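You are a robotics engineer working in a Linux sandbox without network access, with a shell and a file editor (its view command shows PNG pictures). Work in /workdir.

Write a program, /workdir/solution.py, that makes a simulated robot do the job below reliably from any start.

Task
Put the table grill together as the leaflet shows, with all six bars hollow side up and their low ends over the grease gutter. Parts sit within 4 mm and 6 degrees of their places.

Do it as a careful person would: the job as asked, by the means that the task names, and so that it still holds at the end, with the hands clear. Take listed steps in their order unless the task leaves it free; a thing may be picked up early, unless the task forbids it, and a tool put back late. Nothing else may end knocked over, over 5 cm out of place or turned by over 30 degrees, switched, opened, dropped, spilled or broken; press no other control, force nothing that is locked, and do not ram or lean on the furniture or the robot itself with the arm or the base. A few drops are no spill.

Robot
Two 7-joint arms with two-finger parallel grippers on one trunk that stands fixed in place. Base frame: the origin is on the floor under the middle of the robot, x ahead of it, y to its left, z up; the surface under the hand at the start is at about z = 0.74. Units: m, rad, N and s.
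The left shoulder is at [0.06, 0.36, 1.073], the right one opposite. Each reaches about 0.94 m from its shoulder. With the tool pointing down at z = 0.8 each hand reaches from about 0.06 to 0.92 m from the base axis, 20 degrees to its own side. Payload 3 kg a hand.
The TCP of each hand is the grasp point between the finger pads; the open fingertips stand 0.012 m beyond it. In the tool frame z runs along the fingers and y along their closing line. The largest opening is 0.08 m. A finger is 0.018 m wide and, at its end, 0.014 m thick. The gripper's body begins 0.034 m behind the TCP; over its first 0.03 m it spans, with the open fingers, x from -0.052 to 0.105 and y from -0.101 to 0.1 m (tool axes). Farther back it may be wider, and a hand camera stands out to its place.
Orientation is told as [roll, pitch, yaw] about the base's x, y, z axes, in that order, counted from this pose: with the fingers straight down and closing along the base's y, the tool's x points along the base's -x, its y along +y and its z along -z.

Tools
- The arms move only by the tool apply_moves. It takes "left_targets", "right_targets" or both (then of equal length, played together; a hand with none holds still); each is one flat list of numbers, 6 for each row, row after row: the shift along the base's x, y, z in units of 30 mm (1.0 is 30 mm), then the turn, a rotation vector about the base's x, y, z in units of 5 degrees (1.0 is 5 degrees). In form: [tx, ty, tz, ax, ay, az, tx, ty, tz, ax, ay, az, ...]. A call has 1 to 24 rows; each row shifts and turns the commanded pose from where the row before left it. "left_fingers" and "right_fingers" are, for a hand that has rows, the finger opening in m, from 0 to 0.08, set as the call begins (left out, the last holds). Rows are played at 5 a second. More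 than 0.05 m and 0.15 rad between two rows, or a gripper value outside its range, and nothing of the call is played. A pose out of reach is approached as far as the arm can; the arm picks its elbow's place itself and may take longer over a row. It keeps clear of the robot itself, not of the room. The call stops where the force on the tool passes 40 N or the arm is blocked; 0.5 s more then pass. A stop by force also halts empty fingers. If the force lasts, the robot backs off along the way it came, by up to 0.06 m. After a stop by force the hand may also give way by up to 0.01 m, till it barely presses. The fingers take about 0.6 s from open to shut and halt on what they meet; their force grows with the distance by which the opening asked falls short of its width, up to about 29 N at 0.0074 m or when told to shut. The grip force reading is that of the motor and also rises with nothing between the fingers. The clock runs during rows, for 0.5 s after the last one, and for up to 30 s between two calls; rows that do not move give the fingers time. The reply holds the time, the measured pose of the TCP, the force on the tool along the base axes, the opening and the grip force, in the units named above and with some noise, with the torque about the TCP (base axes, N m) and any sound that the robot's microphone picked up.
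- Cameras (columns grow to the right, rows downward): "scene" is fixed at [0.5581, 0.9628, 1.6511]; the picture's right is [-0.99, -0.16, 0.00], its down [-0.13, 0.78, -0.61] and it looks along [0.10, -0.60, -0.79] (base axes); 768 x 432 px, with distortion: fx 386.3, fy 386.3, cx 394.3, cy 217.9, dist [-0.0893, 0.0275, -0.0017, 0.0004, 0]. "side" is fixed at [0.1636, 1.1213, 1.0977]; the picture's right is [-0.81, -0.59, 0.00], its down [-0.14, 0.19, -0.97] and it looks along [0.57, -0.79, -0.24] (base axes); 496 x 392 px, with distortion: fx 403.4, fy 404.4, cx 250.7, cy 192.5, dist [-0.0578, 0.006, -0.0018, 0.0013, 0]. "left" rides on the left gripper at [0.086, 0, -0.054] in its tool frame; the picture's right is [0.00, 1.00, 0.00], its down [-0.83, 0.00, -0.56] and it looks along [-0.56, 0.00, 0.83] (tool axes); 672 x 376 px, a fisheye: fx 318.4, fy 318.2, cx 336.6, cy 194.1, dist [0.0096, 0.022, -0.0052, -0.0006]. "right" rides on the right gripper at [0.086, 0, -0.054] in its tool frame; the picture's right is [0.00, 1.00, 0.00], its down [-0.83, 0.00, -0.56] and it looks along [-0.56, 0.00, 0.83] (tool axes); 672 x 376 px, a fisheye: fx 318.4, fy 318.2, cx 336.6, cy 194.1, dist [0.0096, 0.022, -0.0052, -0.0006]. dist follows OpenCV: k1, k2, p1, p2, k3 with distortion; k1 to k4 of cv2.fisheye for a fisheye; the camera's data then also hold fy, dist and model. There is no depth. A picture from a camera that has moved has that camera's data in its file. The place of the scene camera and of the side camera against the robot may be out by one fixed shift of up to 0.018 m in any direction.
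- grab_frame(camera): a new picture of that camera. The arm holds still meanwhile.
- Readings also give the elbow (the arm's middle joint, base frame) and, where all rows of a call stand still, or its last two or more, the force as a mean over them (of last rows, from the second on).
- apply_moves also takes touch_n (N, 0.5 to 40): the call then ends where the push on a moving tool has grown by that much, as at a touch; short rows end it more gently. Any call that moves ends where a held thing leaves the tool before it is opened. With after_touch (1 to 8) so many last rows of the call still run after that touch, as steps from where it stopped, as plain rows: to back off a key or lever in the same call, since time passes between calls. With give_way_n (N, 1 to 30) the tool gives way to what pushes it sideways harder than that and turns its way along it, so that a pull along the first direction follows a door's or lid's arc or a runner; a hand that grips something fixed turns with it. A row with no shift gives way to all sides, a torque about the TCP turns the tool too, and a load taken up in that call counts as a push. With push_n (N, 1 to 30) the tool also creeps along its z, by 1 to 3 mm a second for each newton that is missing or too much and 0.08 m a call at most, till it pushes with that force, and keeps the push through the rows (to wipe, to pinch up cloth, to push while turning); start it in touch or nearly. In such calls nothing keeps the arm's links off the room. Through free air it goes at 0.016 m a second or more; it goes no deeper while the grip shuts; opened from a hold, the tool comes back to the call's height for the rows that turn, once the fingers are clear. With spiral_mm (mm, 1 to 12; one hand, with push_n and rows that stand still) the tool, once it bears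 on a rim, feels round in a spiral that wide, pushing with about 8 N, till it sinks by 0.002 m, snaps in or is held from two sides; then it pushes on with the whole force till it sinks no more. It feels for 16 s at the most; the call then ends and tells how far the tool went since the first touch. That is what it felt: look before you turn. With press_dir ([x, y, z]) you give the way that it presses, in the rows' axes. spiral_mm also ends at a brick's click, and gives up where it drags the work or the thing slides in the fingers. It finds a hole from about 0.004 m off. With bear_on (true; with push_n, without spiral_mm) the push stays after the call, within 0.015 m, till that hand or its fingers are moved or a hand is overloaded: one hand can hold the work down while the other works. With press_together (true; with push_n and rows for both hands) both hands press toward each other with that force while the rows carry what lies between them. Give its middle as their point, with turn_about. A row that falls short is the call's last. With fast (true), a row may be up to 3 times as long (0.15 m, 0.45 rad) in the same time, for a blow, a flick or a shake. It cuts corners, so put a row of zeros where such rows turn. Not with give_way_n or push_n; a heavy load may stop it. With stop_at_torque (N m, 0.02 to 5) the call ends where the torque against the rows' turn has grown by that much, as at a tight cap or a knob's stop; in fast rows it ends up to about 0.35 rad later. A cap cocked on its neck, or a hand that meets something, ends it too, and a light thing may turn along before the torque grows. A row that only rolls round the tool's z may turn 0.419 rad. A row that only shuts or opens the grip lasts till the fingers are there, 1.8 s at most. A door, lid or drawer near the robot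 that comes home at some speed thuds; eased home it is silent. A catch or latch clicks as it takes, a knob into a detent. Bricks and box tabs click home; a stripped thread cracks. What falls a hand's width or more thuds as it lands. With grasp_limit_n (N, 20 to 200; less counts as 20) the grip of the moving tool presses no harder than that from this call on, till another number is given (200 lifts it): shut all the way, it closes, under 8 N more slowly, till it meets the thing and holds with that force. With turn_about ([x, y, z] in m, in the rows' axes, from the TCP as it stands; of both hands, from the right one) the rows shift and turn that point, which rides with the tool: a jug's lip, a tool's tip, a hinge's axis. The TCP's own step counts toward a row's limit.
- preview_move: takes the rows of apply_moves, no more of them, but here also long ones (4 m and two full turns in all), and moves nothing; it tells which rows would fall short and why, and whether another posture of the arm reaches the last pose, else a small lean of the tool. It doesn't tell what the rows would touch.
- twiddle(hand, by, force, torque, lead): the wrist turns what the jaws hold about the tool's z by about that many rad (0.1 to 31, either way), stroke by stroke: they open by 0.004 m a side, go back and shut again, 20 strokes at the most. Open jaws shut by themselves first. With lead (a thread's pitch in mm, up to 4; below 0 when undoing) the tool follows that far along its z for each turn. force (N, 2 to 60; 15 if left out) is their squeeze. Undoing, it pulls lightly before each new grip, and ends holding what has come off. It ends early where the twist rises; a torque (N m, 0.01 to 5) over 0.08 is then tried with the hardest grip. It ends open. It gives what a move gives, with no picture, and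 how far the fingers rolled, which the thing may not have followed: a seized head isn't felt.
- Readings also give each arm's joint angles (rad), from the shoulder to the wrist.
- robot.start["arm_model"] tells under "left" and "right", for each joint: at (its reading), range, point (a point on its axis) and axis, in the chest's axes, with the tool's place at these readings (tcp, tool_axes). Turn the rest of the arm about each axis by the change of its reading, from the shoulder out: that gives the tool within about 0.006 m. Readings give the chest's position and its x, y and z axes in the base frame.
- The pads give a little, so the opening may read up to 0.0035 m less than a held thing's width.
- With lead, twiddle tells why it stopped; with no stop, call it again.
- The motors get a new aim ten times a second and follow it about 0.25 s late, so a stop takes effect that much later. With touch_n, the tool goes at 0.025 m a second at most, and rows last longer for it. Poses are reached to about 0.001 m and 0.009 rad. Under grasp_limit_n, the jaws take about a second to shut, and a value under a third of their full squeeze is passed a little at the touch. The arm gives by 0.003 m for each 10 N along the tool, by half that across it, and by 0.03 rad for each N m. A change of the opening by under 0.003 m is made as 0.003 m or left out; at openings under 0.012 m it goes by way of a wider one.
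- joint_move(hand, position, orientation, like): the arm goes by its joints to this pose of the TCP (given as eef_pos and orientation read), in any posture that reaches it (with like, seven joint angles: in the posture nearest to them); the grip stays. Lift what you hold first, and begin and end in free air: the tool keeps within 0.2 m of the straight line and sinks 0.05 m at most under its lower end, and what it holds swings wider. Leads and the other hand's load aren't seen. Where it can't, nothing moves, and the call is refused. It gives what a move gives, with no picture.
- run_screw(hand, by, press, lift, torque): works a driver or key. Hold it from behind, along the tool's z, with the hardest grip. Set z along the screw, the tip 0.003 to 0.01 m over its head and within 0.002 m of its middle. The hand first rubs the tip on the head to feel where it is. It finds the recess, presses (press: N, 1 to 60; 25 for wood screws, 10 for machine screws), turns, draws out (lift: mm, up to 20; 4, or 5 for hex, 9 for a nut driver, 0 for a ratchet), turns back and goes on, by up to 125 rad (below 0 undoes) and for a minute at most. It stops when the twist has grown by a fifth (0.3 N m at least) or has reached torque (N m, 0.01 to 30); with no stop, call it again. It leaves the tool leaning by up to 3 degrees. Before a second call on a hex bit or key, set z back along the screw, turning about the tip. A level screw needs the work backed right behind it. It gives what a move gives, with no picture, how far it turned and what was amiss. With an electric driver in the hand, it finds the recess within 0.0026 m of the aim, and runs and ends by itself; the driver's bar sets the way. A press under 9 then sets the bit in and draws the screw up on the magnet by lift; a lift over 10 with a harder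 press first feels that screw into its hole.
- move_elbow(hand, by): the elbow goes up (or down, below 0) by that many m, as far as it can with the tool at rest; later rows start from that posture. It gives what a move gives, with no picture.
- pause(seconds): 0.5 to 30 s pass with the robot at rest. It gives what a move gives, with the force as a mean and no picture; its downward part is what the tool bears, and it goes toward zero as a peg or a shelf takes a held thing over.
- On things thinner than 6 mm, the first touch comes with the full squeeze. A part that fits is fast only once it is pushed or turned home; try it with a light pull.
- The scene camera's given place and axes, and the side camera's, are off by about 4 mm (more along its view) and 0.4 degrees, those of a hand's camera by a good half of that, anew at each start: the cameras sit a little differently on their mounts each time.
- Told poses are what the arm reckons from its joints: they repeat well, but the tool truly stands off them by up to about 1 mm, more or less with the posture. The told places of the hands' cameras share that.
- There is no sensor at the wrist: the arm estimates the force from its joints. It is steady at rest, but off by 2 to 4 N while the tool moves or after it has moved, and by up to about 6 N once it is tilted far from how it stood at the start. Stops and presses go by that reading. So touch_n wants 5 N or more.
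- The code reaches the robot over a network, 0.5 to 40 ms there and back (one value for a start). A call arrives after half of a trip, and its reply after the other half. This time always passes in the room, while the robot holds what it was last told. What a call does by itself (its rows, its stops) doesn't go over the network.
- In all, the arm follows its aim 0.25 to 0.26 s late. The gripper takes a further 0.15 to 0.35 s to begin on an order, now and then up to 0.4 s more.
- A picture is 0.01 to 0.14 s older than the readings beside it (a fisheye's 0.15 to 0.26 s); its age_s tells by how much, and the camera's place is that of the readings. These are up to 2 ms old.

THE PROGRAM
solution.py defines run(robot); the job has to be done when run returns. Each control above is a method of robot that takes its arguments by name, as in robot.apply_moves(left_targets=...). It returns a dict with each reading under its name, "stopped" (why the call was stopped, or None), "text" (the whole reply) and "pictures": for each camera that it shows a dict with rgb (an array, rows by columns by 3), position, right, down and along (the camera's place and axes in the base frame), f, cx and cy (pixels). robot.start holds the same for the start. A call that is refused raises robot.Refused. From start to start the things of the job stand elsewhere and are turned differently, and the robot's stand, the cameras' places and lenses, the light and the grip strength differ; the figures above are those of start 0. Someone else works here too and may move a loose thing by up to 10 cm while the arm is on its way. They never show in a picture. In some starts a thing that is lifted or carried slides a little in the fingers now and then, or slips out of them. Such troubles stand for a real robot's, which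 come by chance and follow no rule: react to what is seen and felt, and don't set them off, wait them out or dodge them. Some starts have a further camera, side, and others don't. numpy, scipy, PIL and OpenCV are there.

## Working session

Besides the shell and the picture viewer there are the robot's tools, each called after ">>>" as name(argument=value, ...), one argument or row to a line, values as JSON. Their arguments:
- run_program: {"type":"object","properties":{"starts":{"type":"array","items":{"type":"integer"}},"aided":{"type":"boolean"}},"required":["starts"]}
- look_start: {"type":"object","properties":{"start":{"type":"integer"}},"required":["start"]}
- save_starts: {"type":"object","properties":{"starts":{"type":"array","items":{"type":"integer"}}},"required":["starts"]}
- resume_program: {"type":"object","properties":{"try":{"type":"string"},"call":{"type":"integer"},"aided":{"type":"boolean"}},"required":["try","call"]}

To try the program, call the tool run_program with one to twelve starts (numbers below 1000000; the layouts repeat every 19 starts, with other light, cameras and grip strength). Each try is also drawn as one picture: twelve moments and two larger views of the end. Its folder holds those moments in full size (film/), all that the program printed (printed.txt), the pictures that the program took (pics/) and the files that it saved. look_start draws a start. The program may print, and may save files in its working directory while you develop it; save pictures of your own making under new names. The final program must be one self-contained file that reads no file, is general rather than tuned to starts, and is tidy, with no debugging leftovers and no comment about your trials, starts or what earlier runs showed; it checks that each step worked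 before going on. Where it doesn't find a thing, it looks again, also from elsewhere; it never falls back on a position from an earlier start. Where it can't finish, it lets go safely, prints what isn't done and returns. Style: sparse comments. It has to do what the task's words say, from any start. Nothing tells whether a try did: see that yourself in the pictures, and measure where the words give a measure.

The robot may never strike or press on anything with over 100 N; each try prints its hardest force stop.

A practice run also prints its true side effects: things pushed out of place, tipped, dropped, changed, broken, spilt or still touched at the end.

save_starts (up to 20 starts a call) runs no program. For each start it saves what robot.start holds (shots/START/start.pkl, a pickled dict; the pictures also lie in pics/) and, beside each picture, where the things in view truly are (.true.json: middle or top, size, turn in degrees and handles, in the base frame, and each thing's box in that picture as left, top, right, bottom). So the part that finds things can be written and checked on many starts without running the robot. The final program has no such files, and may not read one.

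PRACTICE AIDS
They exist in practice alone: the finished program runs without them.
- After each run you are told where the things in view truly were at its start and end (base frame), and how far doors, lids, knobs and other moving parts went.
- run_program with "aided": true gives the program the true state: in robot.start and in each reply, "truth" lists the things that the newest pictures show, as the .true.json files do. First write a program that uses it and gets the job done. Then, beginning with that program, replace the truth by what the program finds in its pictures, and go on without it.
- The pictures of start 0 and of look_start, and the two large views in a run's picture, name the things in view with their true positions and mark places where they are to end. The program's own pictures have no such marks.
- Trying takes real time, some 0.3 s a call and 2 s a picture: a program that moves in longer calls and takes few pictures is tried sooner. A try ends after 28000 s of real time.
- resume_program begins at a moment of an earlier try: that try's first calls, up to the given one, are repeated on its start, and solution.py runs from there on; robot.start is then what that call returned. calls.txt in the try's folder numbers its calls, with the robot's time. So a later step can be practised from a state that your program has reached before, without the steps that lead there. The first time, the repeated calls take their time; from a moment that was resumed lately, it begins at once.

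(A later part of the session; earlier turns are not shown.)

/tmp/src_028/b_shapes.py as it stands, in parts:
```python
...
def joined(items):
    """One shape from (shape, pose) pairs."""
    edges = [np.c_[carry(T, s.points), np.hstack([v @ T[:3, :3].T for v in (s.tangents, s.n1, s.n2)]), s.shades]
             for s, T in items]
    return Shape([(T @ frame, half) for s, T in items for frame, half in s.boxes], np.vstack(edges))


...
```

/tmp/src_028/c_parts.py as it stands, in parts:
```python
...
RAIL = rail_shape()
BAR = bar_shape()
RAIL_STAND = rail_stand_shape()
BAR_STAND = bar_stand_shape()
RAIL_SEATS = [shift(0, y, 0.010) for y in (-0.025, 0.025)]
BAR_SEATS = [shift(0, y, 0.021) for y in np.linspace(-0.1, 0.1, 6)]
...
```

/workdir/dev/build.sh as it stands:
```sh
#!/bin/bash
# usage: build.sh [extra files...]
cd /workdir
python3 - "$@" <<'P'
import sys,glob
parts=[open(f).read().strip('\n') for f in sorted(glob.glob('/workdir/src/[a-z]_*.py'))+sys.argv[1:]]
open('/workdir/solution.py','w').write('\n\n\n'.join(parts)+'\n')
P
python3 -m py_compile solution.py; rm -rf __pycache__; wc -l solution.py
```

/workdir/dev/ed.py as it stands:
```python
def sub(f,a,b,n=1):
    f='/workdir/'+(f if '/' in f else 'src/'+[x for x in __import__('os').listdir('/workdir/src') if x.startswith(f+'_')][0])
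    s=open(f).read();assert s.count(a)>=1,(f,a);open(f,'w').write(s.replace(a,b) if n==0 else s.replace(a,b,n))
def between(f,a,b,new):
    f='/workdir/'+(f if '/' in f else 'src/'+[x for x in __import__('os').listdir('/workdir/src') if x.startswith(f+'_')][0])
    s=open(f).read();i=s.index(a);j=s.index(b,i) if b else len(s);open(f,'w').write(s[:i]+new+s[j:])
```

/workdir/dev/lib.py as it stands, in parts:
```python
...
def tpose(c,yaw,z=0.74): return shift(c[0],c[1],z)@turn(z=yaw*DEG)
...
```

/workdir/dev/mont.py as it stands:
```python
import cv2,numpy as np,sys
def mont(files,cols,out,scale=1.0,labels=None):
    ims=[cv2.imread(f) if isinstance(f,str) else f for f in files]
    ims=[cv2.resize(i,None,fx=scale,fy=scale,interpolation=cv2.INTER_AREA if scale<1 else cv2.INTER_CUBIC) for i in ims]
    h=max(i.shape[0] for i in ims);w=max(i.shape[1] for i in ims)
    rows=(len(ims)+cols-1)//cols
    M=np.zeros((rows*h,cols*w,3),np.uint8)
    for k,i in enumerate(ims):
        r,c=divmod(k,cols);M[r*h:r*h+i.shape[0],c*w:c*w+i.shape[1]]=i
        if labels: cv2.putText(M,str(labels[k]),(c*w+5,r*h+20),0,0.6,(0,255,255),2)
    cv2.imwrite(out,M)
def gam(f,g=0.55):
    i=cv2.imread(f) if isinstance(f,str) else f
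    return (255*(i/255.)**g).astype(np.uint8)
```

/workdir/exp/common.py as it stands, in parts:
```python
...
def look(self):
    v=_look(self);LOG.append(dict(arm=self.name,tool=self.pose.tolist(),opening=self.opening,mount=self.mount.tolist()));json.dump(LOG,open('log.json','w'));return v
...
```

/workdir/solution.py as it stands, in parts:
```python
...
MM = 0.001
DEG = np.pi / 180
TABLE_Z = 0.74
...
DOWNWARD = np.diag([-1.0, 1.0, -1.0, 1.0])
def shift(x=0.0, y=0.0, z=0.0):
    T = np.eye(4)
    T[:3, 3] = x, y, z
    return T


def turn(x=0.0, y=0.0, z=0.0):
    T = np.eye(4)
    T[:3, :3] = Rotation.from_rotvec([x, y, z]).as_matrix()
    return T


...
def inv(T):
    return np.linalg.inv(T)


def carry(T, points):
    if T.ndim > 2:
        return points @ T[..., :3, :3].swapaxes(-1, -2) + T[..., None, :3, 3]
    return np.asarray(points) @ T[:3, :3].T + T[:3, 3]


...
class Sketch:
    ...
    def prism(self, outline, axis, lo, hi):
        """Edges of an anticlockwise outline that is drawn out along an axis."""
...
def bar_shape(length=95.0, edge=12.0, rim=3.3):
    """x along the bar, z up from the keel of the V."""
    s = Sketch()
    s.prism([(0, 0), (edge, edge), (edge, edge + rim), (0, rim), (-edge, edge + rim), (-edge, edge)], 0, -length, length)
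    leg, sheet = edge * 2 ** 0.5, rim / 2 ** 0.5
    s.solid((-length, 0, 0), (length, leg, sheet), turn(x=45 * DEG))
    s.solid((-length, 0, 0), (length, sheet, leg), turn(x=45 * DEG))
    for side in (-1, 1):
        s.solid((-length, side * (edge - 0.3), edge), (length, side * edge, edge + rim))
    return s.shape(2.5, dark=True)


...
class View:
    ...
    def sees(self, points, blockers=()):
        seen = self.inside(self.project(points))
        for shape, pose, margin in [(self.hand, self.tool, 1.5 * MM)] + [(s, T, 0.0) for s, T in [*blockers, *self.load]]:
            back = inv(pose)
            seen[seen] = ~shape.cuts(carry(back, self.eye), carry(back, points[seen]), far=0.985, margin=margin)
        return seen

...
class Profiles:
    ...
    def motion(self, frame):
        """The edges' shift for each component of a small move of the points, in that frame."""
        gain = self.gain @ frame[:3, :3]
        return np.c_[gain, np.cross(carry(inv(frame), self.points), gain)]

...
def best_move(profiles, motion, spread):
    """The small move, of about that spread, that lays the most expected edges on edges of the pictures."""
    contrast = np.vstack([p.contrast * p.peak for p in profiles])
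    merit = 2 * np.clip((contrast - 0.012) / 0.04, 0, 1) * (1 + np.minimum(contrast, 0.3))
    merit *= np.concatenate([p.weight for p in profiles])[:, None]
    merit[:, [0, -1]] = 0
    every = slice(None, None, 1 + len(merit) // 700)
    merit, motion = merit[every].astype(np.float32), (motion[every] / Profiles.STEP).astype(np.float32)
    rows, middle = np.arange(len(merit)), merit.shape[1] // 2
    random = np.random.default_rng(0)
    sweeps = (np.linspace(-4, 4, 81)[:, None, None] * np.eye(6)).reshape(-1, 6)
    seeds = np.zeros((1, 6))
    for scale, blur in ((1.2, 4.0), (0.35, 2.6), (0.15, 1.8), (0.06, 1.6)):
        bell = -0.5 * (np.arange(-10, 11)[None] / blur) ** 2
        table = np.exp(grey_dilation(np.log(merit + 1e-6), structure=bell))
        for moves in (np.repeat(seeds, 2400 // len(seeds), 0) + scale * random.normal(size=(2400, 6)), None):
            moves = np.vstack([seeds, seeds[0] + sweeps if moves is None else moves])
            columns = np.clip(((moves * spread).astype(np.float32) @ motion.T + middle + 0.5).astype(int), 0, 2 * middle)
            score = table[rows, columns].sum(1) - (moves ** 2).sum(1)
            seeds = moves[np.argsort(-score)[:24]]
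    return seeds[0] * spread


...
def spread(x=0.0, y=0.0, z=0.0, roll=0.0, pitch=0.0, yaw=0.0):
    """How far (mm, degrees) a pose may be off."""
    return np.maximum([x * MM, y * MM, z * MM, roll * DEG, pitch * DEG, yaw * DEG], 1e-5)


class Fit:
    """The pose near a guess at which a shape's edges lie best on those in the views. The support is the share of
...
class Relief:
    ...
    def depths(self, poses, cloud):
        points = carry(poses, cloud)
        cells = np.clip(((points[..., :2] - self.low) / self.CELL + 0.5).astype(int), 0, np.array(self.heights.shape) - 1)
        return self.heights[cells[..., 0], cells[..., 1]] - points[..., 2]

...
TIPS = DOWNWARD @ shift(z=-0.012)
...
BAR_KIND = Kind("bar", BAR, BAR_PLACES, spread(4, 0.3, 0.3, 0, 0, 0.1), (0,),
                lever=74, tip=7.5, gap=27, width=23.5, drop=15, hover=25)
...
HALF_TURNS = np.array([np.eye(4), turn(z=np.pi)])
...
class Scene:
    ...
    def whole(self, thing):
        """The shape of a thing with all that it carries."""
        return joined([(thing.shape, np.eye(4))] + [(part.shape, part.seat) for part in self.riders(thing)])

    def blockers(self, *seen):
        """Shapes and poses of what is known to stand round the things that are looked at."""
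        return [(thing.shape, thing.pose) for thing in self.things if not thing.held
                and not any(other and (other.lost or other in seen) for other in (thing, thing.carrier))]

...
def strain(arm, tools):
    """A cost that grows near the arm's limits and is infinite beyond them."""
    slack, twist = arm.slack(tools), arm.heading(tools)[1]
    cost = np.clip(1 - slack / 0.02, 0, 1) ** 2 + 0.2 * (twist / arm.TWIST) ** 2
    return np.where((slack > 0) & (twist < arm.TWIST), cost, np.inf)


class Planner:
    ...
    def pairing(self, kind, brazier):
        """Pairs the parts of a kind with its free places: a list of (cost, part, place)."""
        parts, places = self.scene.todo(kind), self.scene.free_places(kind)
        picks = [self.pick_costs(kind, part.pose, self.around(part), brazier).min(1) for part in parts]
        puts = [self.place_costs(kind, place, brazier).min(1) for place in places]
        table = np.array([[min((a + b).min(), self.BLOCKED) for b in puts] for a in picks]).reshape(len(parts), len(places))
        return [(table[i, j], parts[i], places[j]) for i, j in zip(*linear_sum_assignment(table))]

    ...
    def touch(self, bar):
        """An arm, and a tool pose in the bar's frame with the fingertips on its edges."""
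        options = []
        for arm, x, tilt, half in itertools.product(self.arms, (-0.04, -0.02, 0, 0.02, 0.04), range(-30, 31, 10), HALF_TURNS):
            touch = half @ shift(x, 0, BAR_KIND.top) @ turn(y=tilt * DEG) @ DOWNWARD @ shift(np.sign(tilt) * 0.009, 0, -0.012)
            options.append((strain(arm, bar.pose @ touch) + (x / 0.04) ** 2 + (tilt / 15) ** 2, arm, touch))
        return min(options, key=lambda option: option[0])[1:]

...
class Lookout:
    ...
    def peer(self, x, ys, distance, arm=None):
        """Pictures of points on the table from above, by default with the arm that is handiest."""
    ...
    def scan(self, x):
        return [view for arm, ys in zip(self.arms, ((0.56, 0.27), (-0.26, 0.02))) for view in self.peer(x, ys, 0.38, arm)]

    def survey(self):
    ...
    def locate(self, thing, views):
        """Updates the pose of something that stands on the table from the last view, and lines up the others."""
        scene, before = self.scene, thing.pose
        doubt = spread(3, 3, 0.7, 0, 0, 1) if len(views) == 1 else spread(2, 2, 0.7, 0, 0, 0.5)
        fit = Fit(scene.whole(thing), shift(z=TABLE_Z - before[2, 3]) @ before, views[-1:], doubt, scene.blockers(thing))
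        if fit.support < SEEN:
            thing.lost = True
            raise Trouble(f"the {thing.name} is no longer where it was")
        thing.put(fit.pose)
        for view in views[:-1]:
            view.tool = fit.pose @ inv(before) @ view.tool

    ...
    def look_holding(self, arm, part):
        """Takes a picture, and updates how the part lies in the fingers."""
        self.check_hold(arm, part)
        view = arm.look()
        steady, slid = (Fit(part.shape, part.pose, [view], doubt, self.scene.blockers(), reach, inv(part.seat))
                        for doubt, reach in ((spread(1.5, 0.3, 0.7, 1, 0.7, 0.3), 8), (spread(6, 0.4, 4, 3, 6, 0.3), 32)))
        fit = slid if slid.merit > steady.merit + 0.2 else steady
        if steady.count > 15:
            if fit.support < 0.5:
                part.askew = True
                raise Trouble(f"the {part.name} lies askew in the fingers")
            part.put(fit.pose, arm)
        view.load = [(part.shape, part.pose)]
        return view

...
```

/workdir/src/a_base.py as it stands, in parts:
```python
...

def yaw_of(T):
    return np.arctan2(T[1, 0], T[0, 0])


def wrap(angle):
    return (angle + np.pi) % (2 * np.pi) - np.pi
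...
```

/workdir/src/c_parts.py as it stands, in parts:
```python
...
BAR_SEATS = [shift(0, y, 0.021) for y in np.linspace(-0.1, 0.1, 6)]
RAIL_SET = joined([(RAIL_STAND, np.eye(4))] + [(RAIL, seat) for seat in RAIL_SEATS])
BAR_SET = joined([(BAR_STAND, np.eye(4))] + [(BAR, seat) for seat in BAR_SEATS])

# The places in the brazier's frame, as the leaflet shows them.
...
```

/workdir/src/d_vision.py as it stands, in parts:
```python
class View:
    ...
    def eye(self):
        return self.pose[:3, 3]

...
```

```bash
cd /workdir && grep -n "BAR_SET\|RAIL_SET\|yaw_of" -r dev/*.py exp/*.py | cut -c1-110 | head -20; python3 - <<'P'
import sys; sys.path.insert(0,'dev')
from ed import *
sub('c','''RAIL_SET = joined([(RAIL_STAND, np.eye(4))] + [(RAIL, seat) for seat in RAIL_SEATS])
BAR_SET = joined([(BAR_STAND, np.eye(4))] + [(BAR, seat) for seat in BAR_SEATS])
''','')
sub('a','''def yaw_of(T):
    return np.arctan2(T[1, 0], T[0, 0])


''','')
P
cat exp/common.py exp/trace.py | head -120; head -30 dev/lib.py
```

```text
dev/fitdims.py:40:    for views,P in zip(runs,poses): print('  mount',(views[0].mount[:3]/MM).round(2),(views[
dev/lib.py:44:    d=to_vector(inv(B)@A);y=wrap(yaw_of(A)-yaw_of(B))
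dev/t12.py:19:      if zfix: B=shift(B[0,3],B[1,3],TABLE_Z)@turn(z=yaw_of(B))
dev/t16.py:19:    B=shift(B[0,3],B[1,3],TABLE_Z)@turn(z=yaw_of(B))
dev/t22.py:8:        if a=='left': print(i,'yaw %4.0f'%(yaw_of(v.tool@DOWNWARD)/DEG),'cam in tool',(M[:3,3]/MM
dev/t31.py:9:    for shape,key in((BRAZIER,'brazier'),(BAR_SET,'notched block'),(RAIL_SET,'slotted'),(PAN,'pan
dev/t5.py:7:    for n,sh,tu in (('brazier',BRAZIER,2*np.pi),('bars',BAR_SET,np.pi),('rails',RAIL_SET,np.pi),('
dev/t8.py:12:        else: out+=f' aside {r[0].name} {r[2][:2,3]} {yaw_of(r[2])/DEG:.0f}';S.parts[3].put(r[2])
exp/trace.py:4:NAMES={id(BRAZIER):'brazier',id(PAN):'pan',id(GUTTER):'gutter',id(RAIL):'rail',id(BAR):'bar',id
exp/x2.py:9:    f=Fit(BAR_SET,S,[v0,v1],spread(4,4,1,0,0,1.5));S=f.pose;print(fmt(S),f.support)
np.set_printoptions(suppress=True,precision=1,linewidth=200)
def tpose(c,yaw,z=0.74): return shift(c[0],c[1],z)@turn(z=yaw*DEG)
def things(robot,cams=('scene',)):
    T=[]
    for c in cams: T+=robot.grab_frame(camera=c).get('truth',[])
    return T
def truelayout(T0):
    T=[]
    for t in T0:
        if not any(o['name']==t['name'] and o['centre']==t['centre'] for o in T): T.append(t)
    g=lambda n:[t for t in T if t['name']==n];L={}
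    t=g('table brazier')[0];L['brazier']=tpose(t['centre'],t['yaw'])@shift(y=0.018)
    t=g('coal pan')[0];L['pan']=tpose(t['centre'],t['yaw'])
    t=g('grease gutter')[0];L['gutter']=tpose(t['centre'],t['yaw'])
    r=g('notched rail');L['rails']=tpose(np.mean([t['centre'] for t in r],0),r[0]['yaw'])
    r=g('grill bar');L['bars']=tpose(np.mean([t['centre'] for t in r],0),r[0]['yaw']+90)
    return L
def fmt(T):
    v=to_vector(T);return '%s %s'%((v[:3]/MM).round(1),(v[3:]/DEG).round(1))
def grip(x,y,z,tilt): return shift(x*MM,y*MM,z*MM)@turn(y=tilt*DEG)@DOWNWARD
import json,pickle
LOG=[]
_look=Arm.look
def look(self):
    v=_look(self);LOG.append(dict(arm=self.name,tool=self.pose.tolist(),opening=self.opening,mount=self.mount.tolist()));json.dump(LOG,open('log.json','w'));return v
Arm.look=look
import time,traceback
T0=time.time()
_Fit=Fit.__init__
NAMES={id(BRAZIER):'brazier',id(PAN):'pan',id(GUTTER):'gutter',id(RAIL):'rail',id(BAR):'bar',id(BAR_SET):'barset',id(RAIL_SET):'railset'}
OUT=open('trace.txt','w')
JOB=[]
NCALL=[0]
def say(*a): print(*a,file=OUT,flush=True)
_whole=Scene.whole
def whole(self,thing):
    s=_whole(self,thing);s.label=NAMES.get(id(thing.shape),thing.name)+'+';return s
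Scene.whole=whole
def finit(self,shape,guess,views,doubt,*a,**k):
    _Fit(self,shape,guess,views,doubt,*a,**k)
    name=getattr(shape,'label',None) or NAMES.get(id(shape),'set')
    say('     fit',name,'v',[getattr(v,'n',-1) for v in views],'d',fmt(inv(guess)@self.pose),'sup %.2f n %d'%(self.support,self.count),'m %.2f'%self.merit)
    FITS.append(dict(shape=name.rstrip('+'),views=[getattr(v,'n',-1) for v in views],pose=self.pose.tolist(),support=float(self.support)));json.dump(FITS,open('fits.json','w'))
FITS=[]
Fit.__init__=finit
_look2=Arm.look
def look2(self):
    v=_look2(self);v.n=len(LOG)-1
    if TRUTH:
        LOG[-1]['truth']=[[t['name'],t['centre'],t['yaw'],t.get('tilt'),t.get('foot_top_z')] for t in TRUTH[0]]
        for p in (JOB[0].scene.riders(self) if JOB and JOB[0].scene else []):
            c=[t for t in TRUTH[0] if p.name.split()[-1] in t['name']]
            mid=carry(p.pose,[0,0,p.kind.top/2])
            if c: t=min(c,key=lambda t:np.linalg.norm(t['centre']-mid));c=np.array(t['centre']);say('   truth held',v.n,p.name,(carry(inv(self.pose),c)/MM).round(1),'off',(((c-mid)@p.pose[:3,:3])/MM).round(1),'tilt',t['tilt'],'h',round((t['foot_top_z'][1]-t['foot_top_z'][0])/MM))
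    return v
TRUTH=[]
Arm.look=look2
_play=Arm.play
def play(self,poses,opening=None,touch=None):
    ok=_play(self,poses,opening,touch)
    e=inv(poses[-1])@self.pose
    if not ok or opening is not None or touch or np.linalg.norm(e[:3,3])>0.0015: say('       play',NCALL[0],self.name,'ok' if ok else 'STOP',touch,'miss',fmt(e),'F',FORCE.get(self.name),'w %.1f'%(self.opening/MM))
    return ok
Arm.play=play
def show(x):
    if isinstance(x,Berth): return 'berth(%s %s %s)'%(x.carrier and x.carrier.name,x.place,fmt(x.seat))
    if isinstance(x,list): return str([show(y) for y in x])
    return x.name if hasattr(x,'name') else fmt(x) if isinstance(x,np.ndarray) and x.shape==(4,4) else str(x)[:30]
def snapshot():
    j=JOB[0]
    if j.scene.front is None: return
    S=j.scene;idx={id(t):i for i,t in enumerate(S.things)};idx.update({id(a):a.name for a in j.arms})
    SNAPS.append(dict(v=1,call=NCALL[0],view=len(LOG),front=list(S.front),mounts=[a.mount.tolist() for a in j.arms],things=[dict(seat=None if t.seat is None else t.seat.tolist(),carrier=idx.get(id(t.carrier)),place=t.place,lost=bool(t.lost)) for t in S.things]))
    for k in ('goal','origin'):
        b=getattr(j,k,None);SNAPS[-1][k]=b and [b.seat.tolist(),idx.get(id(b.carrier)),b.place and int(b.place)]
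    r=j.arms[0].robot.start;SNAPS[-1]['extra']=json.loads(json.dumps({k:r[k] for k in ('arm_model','chest position')},default=lambda a:a.tolist()))
    json.dump(SNAPS,open('snaps.json','w'))
SNAPS=[];Q={};FORCE={}
def traced(name):
    f=getattr(Job,name)
    def g(self,*a,**k):
        if not JOB: JOB.append(self)
        say(name,' '.join(show(x) for x in a),'call %d t %.0f cpu %.0f'%(NCALL[0],time.time()-T0,time.process_time()),'q',*[np.round(q,1) for q in Q.values()]);snapshot()
        try: return f(self,*a,**k)
        except (Trouble,Stuck) as e:
            if not hasattr(e,'said'): e.said=1;say('!!',type(e).__name__,e)
            raise
        finally:
            if name=='inspect':
                for p in a[1]:
                    if p.place is not None: say('  => error',p.name,p.place,fmt(min((inv(p.kind.places[p.place])@p.seat@h for h in HALF_TURNS),key=lambda T:-T[0,0])))
    setattr(Job,name,g)
for n in ('survey','find','pick','place','let_go','inspect','drag','arrange','finish','nudge','adjust','hand_over','put_back'):
    if hasattr(Job,n): traced(n)
class Spy:
    def __init__(s,r): s.r=r;s.start=r.start;s.Refused=r.Refused
    def __getattr__(s,n):
        f=getattr(s.r,n)
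        def g(**k):
            NCALL[0]+=1;r=f(**k)
            if 'truth' in r and n=='grab_frame': TRUTH[:]=[r['truth']]
            Q.update({a:r[a+'_joint angles'] for a in ('left','right') if a+'_joint angles' in r})
            FORCE.update({a:np.array(r[a+'_contact_force']) for a in ('left','right') if a+'_contact_force' in r})
            if r.get('stopped'): say('       stopped',NCALL[0],str(r['stopped'])[:200])
            for l in r.get('text','').split('\n'):
                if any(w in l.lower() for w in ('sound','thud','click','hear','short')): say('       text',NCALL[0],l[:200])
            return r
        return g
_run=run
def run(robot):
    try: _run(Spy(robot))
    except Exception: say(traceback.format_exc());print(traceback.format_exc()[-300:])
    print('real %.0f cpu %.0f'%(time.time()-T0,time.process_time()))
import sys,json,glob,re,pickle,os,time
src=''.join(open(f).read() for f in sorted(glob.glob('/workdir/src/[a-z]_*.py')))
exec(compile(src,'all_src','exec'),globals())
from mont import mont,gam
NOM=None
def nominal(p,tool):
    return inv(tool)@from_vector(np.r_[p['position'],Rotation.from_matrix(np.array([p['right'],p['down'],p['along']]).T).as_rotvec()])
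def loadview(f,mount,opening,tool):
    f=f[:-4] if f.endswith('.png') else f
    p=json.load(open(f+'.json'));p['rgb']=cv2.imread(f+'.png')[...,::-1].copy()
    v=View(p,tool,opening,nominal(p,tool) if mount is None else mount);v.name=os.path.basename(f)
    return v
def overlay(v,items,scale=2,g=0.6,r=2.5,blockers=()):
    im=gam(np.clip(v.image[...,::-1],0,255).astype(np.uint8),g);im=cv2.resize(im,None,fx=scale,fy=scale,interpolation=cv2.INTER_CUBIC)
    for sh,T in items:
        e=Edges(v,sh,T,3,blockers);d,q=e.nearest(r)
        for p,dd,qq,o in zip(e.pixels,d,q,e.outline):
            c=(0,255,0) if qq>0.2 and abs(dd)<0.7 else (0,255,255) if qq>0.2 else (0,0,255)
            cv2.circle(im,tuple(int(round(a*16)) for a in (p+0.5)*scale-0.5),16,c,-1,cv2.LINE_AA,4)
    return im
def tpose(c,yaw,z=0.74): return shift(c[0],c[1],z)@turn(z=yaw*DEG)
def toolpose(pos,ori):
    T=shift(*pos);T[:3,:3]=Rotation.from_euler('xyz',ori).as_matrix()@DOWNWARD[:3,:3];return T
def startviews(s):
    st=pickle.load(open(f'/workdir/shots/{s}/start.pkl','rb'));V=[]
    for h in ('left','right'):
        V.append(View(st['pictures'][h],toolpose(st[h+'_eef_pos'],st[h+'_orientation']),st[h+'_gripper_width'],nominal(st['pictures'][h],toolpose(st[h+'_eef_pos'],st[h+'_orientation']))))
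    return V
def truth(s):
    out=[]
```

```bash
cd /workdir && python3 - <<'P'
import sys; sys.path.insert(0,'dev')
from ed import *
extra='''RAIL_SET = joined([(RAIL_STAND, np.eye(4))] + [(RAIL, seat) for seat in RAIL_SEATS])
BAR_SET = joined([(BAR_STAND, np.eye(4))] + [(BAR, seat) for seat in BAR_SEATS])
def yaw_of(T): return np.arctan2(T[1, 0], T[0, 0])
'''
sub('dev/lib.py','from mont import mont,gam\n','from mont import mont,gam\n'+extra)
sub('exp/common.py','def tpose(',extra+'def tpose(')
# long lines
sub('c','''    s.prism([(0, 0), (edge, edge), (edge, edge + rim), (0, rim), (-edge, edge + rim), (-edge, edge)], 0, -length, length)
''','''    section = [(0, 0), (edge, edge), (edge, edge + rim), (0, rim), (-edge, edge + rim), (-edge, edge)]
    s.prism(section, 0, -length, length)
''')
sub('d','''        for shape, pose, margin in [(self.hand, self.tool, 1.5 * MM)] + [(s, T, 0.0) for s, T in [*blockers, *self.load]]:
            back = inv(pose)
''','''        for shape, pose in [(self.hand, self.tool), *blockers, *self.load]:
            back, margin = inv(pose), 1.5 * MM * (shape is self.hand)
''')
sub('d','''            columns = np.clip(((moves * spread).astype(np.float32) @ motion.T + middle + 0.5).astype(int), 0, 2 * middle)
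''','''            offsets = (moves * spread).astype(np.float32) @ motion.T
            columns = np.clip((offsets + middle + 0.5).astype(int), 0, 2 * middle)
''')
sub('f','''        points = carry(poses, cloud)
        cells = np.clip(((points[..., :2] - self.low) / self.CELL + 0.5).astype(int), 0, np.array(self.heights.shape) - 1)
''','''        points, last = carry(poses, cloud), np.array(self.heights.shape) - 1
        cells = np.clip(((points[..., :2] - self.low) / self.CELL + 0.5).astype(int), 0, last)
''')
sub('g','''        table = np.array([[min((a + b).min(), self.BLOCKED) for b in puts] for a in picks]).reshape(len(parts), len(places))
''','''        table = np.reshape([min((a + b).min(), self.BLOCKED) for a in picks for b in puts], (len(parts), len(places)))
''')
sub('g','''        for arm, x, tilt, half in itertools.product(self.arms, (-0.04, -0.02, 0, 0.02, 0.04), range(-30, 31, 10), HALF_TURNS):
            touch = half @ shift(x, 0, BAR_KIND.top) @ turn(y=tilt * DEG) @ DOWNWARD @ shift(np.sign(tilt) * 0.009, 0, -0.012)
            options.append((strain(arm, bar.pose @ touch) + (x / 0.04) ** 2 + (tilt / 15) ** 2, arm, touch))
''','''        for x, tilt, half in itertools.product(np.linspace(-0.04, 0.04, 5), range(-30, 31, 10), HALF_TURNS):
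            touch = half @ shift(x, 0, BAR_KIND.top) @ turn(y=tilt * DEG) @ TIPS @ shift(np.sign(tilt) * 0.009)
            awkward = (x / 0.04) ** 2 + (tilt / 15) ** 2
            options += [(strain(arm, bar.pose @ touch) + awkward, arm, touch) for arm in self.arms]
''')
sub('h','''        return [view for arm, ys in zip(self.arms, ((0.56, 0.27), (-0.26, 0.02))) for view in self.peer(x, ys, 0.38, arm)]
''','''        left, right = self.arms
        return self.peer(x, (0.56, 0.27), 0.38, left) + self.peer(x, (-0.26, 0.02), 0.38, right)
''')
sub('h','''        fit = Fit(scene.whole(thing), shift(z=TABLE_Z - before[2, 3]) @ before, views[-1:], doubt, scene.blockers(thing))
''','''        guess = shift(z=TABLE_Z - before[2, 3]) @ before
        fit = Fit(scene.whole(thing), guess, views[-1:], doubt, scene.blockers(thing))
''')
sub('h','''        view = arm.look()
        steady, slid = (Fit(part.shape, part.pose, [view], doubt, self.scene.blockers(), reach, inv(part.seat))
                        for doubt, reach in ((spread(1.5, 0.3, 0.7, 1, 0.7, 0.3), 8), (spread(6, 0.4, 4, 3, 6, 0.3), 32)))
''','''        view, blockers, pivot = arm.look(), self.scene.blockers(), inv(part.seat)
        steady = Fit(part.shape, part.pose, [view], spread(1.5, 0.3, 0.7, 1, 0.7, 0.3), blockers, 8, pivot)
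        slid = Fit(part.shape, part.pose, [view], spread(6, 0.4, 4, 3, 6, 0.3), blockers, 32, pivot)
''')
P
dev/build.sh; awk 'length>120{print FILENAME": "FNR": "length}' src/*.py; cat dev/grade.py; cp solution.py dev/final_v1.py
```

```text
1463 solution.py
"""grade.py RUN : errors of the parts in the brazier's frame, from the truth logged in aided runs"""
import sys,glob,json,re,numpy as np
for d in sorted(glob.glob('runs/%s*'%sys.argv[1])):
    L=[l for l in json.load(open(d+'/log.json')) if 'truth' in l]
    tr=open(d+'/trace.txt').read()
    note=' | '.join(l[3:] for l in tr.split('\n') if l.startswith('!!'))
    extra=' '.join('%s%d'%(k,len(re.findall('^'+k,tr,re.M))-5*(k=='find')) for k in ('drag','nudge','adjust','find','put_back','hand_over') if len(re.findall('^'+k,tr,re.M))>5*(k=='find'))
    if not L: print(d[5:],extra,note);continue
    T=L[-1]['truth'];g=lambda n:[t for t in T if n in t[0] and 'block' not in t[0]]
    if not g('brazier') or len(g('bar'))<6 or not g('pan') or not g('gutter'): print(d[5:],'incomplete',extra,note);continue
    b=g('brazier')[0];a=np.radians(b[2])
    bars=np.array([t[1] for t in g('bar')])[:,:2];u=np.linalg.svd(bars-bars.mean(0))[2][0];a2=np.arctan2(u[1],u[0])
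    R=np.array([[np.cos(a),np.sin(a)],[-np.sin(a),np.cos(a)]])
    loc=lambda t:np.r_[R@(np.array(t[1][:2])-b[1][:2])*1000-[0,18],t[1][2]*1000]
    f=lambda v:'(%s)'%','.join('%.0f'%x for x in v)
    E={'pan':[loc(g('pan')[0])-[0,0,778]],'gut':[loc(g('gutter')[0])-[0,-99.5,808]],'rail':[loc(t)-([0,60,831] if loc(t)[1]>0 else [0,-60,823]) for t in g('rail')]}
    E['bar']=[v-[x,-12,846] for v,x in zip(sorted((loc(t) for t in g('bar')),key=lambda v:v[0]),np.linspace(-90,90,6))]
    worst=max(np.linalg.norm(e) for v in E.values() for e in v)
    print(d[5:],'worst %.1f'%worst,'pan',f(E['pan'][0]),'gut',f(E['gut'][0]),'rail',*map(f,E['rail']),'bar y',f([e[1] for e in E['bar']]),extra,note)
```

>>> run_program(
  starts=[200],
)

```text
start 200: the program ran to its end; ended at 539 s after 275 calls; force stops 0; side effects: none; picture: runs/036_start200/film.png
truly, at the start (base frame, m): table brazier middle [0.823, 0.221, 0.789], turned 80.0 degrees; coal pan middle [0.765, 0.692, 0.754], turned 153.0 degrees; grease gutter middle [0.646, 0.213, 0.75], turned -92.0 degrees; notched rail middle [0.751, 0.51, 0.771], turned 3.0 degrees; notched rail middle [0.753, 0.46, 0.771], turned 3.0 degrees; grill bar middle [0.791, -0.05, 0.769], turned -120.0 degrees; grill bar middle [0.771, -0.084, 0.769], turned -120.0 degrees; grill bar middle [0.751, -0.119, 0.769], turned -120.0 degrees; grill bar middle [0.731, -0.154, 0.769], turned -120.0 degrees; grill bar middle [0.711, -0.188, 0.769], turned -120.0 degrees; grill bar middle [0.691, -0.223, 0.769], turned -120.0 degrees; notched block middle [0.741, -0.136, 0.754], turned -120.0 degrees
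truly, at the end (base frame, m): table brazier middle [0.704, 0.207, 0.789], turned 81.0 degrees; coal pan middle [0.686, 0.209, 0.778], turned -99.0 degrees; grease gutter middle [0.784, 0.193, 0.808], turned -99.0 degrees; notched rail middle [0.627, 0.22, 0.831], turned -99.0 degrees; notched rail middle [0.746, 0.2, 0.823], turned -99.0 degrees; grill bar middle [0.707, 0.261, 0.846], turned -99.0 degrees; grill bar middle [0.713, 0.297, 0.846], turned -99.0 degrees; grill bar middle [0.695, 0.19, 0.846], turned -99.0 degrees; grill bar middle [0.701, 0.226, 0.846], turned -99.0 degrees; grill bar middle [0.69, 0.155, 0.846], turned -99.0 degrees; grill bar middle [0.685, 0.119, 0.846], turned -99.0 degrees
The grill is put together.
```

View /workdir/runs/036_start200/film.png

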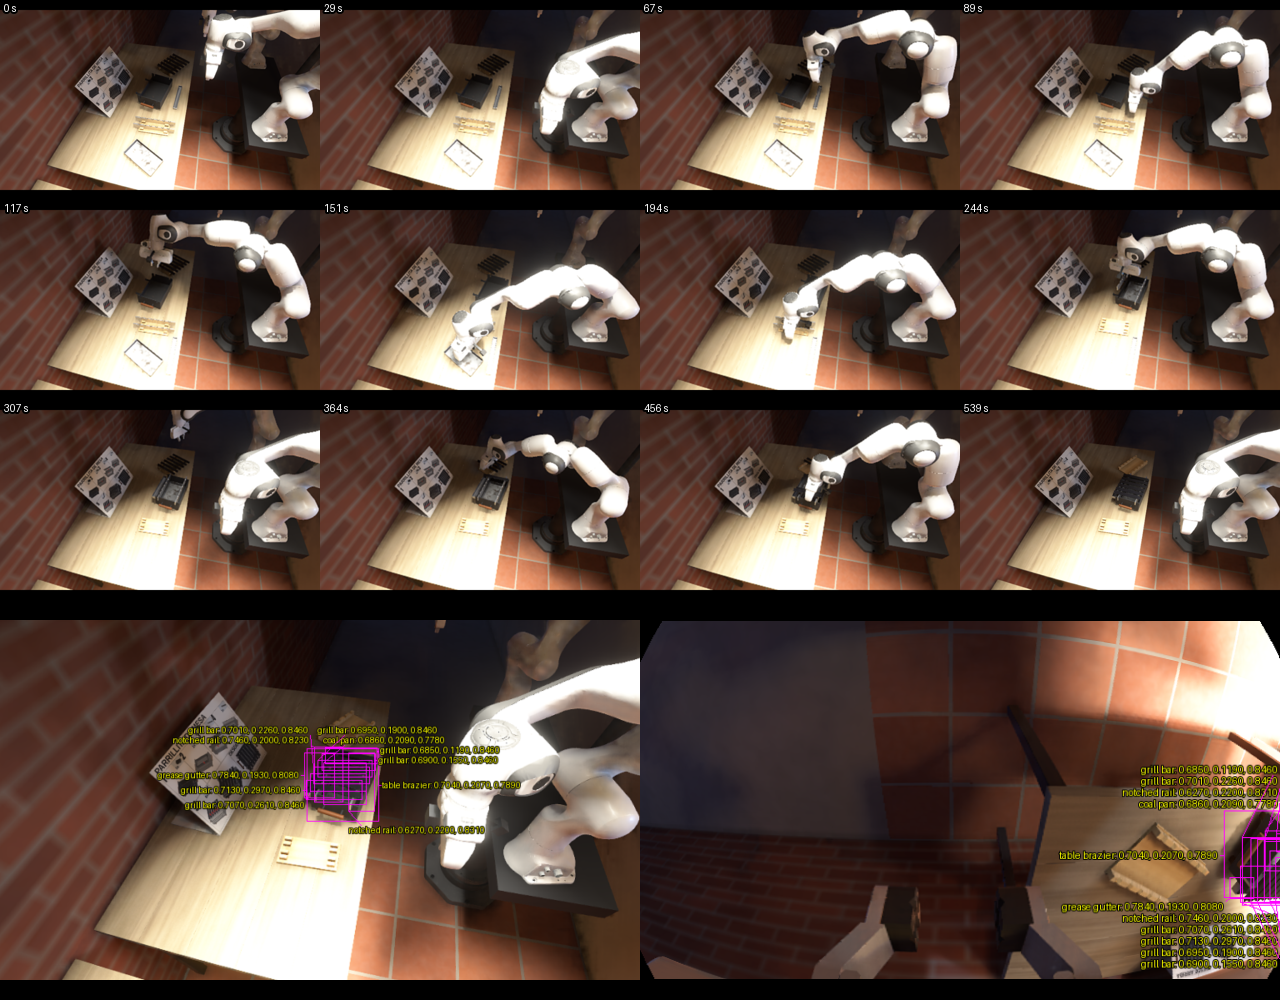

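```bash
cd /workdir && ls runs/036_start200 runs/036_start200/film; cat runs/036_start200/printed.txt | head
```

```text
runs/036_start200:
calls.txt
film
film.png
pics
printed.txt
solution.py

runs/036_start200/film:
00_0s.png
01_29s.png
02_67s.png
03_89s.png
04_117s.png
05_151s.png
06_194s.png
07_244s.png
08_307s.png
09_364s.png
10_456s.png
11_539s.png
The grill is put together.
```

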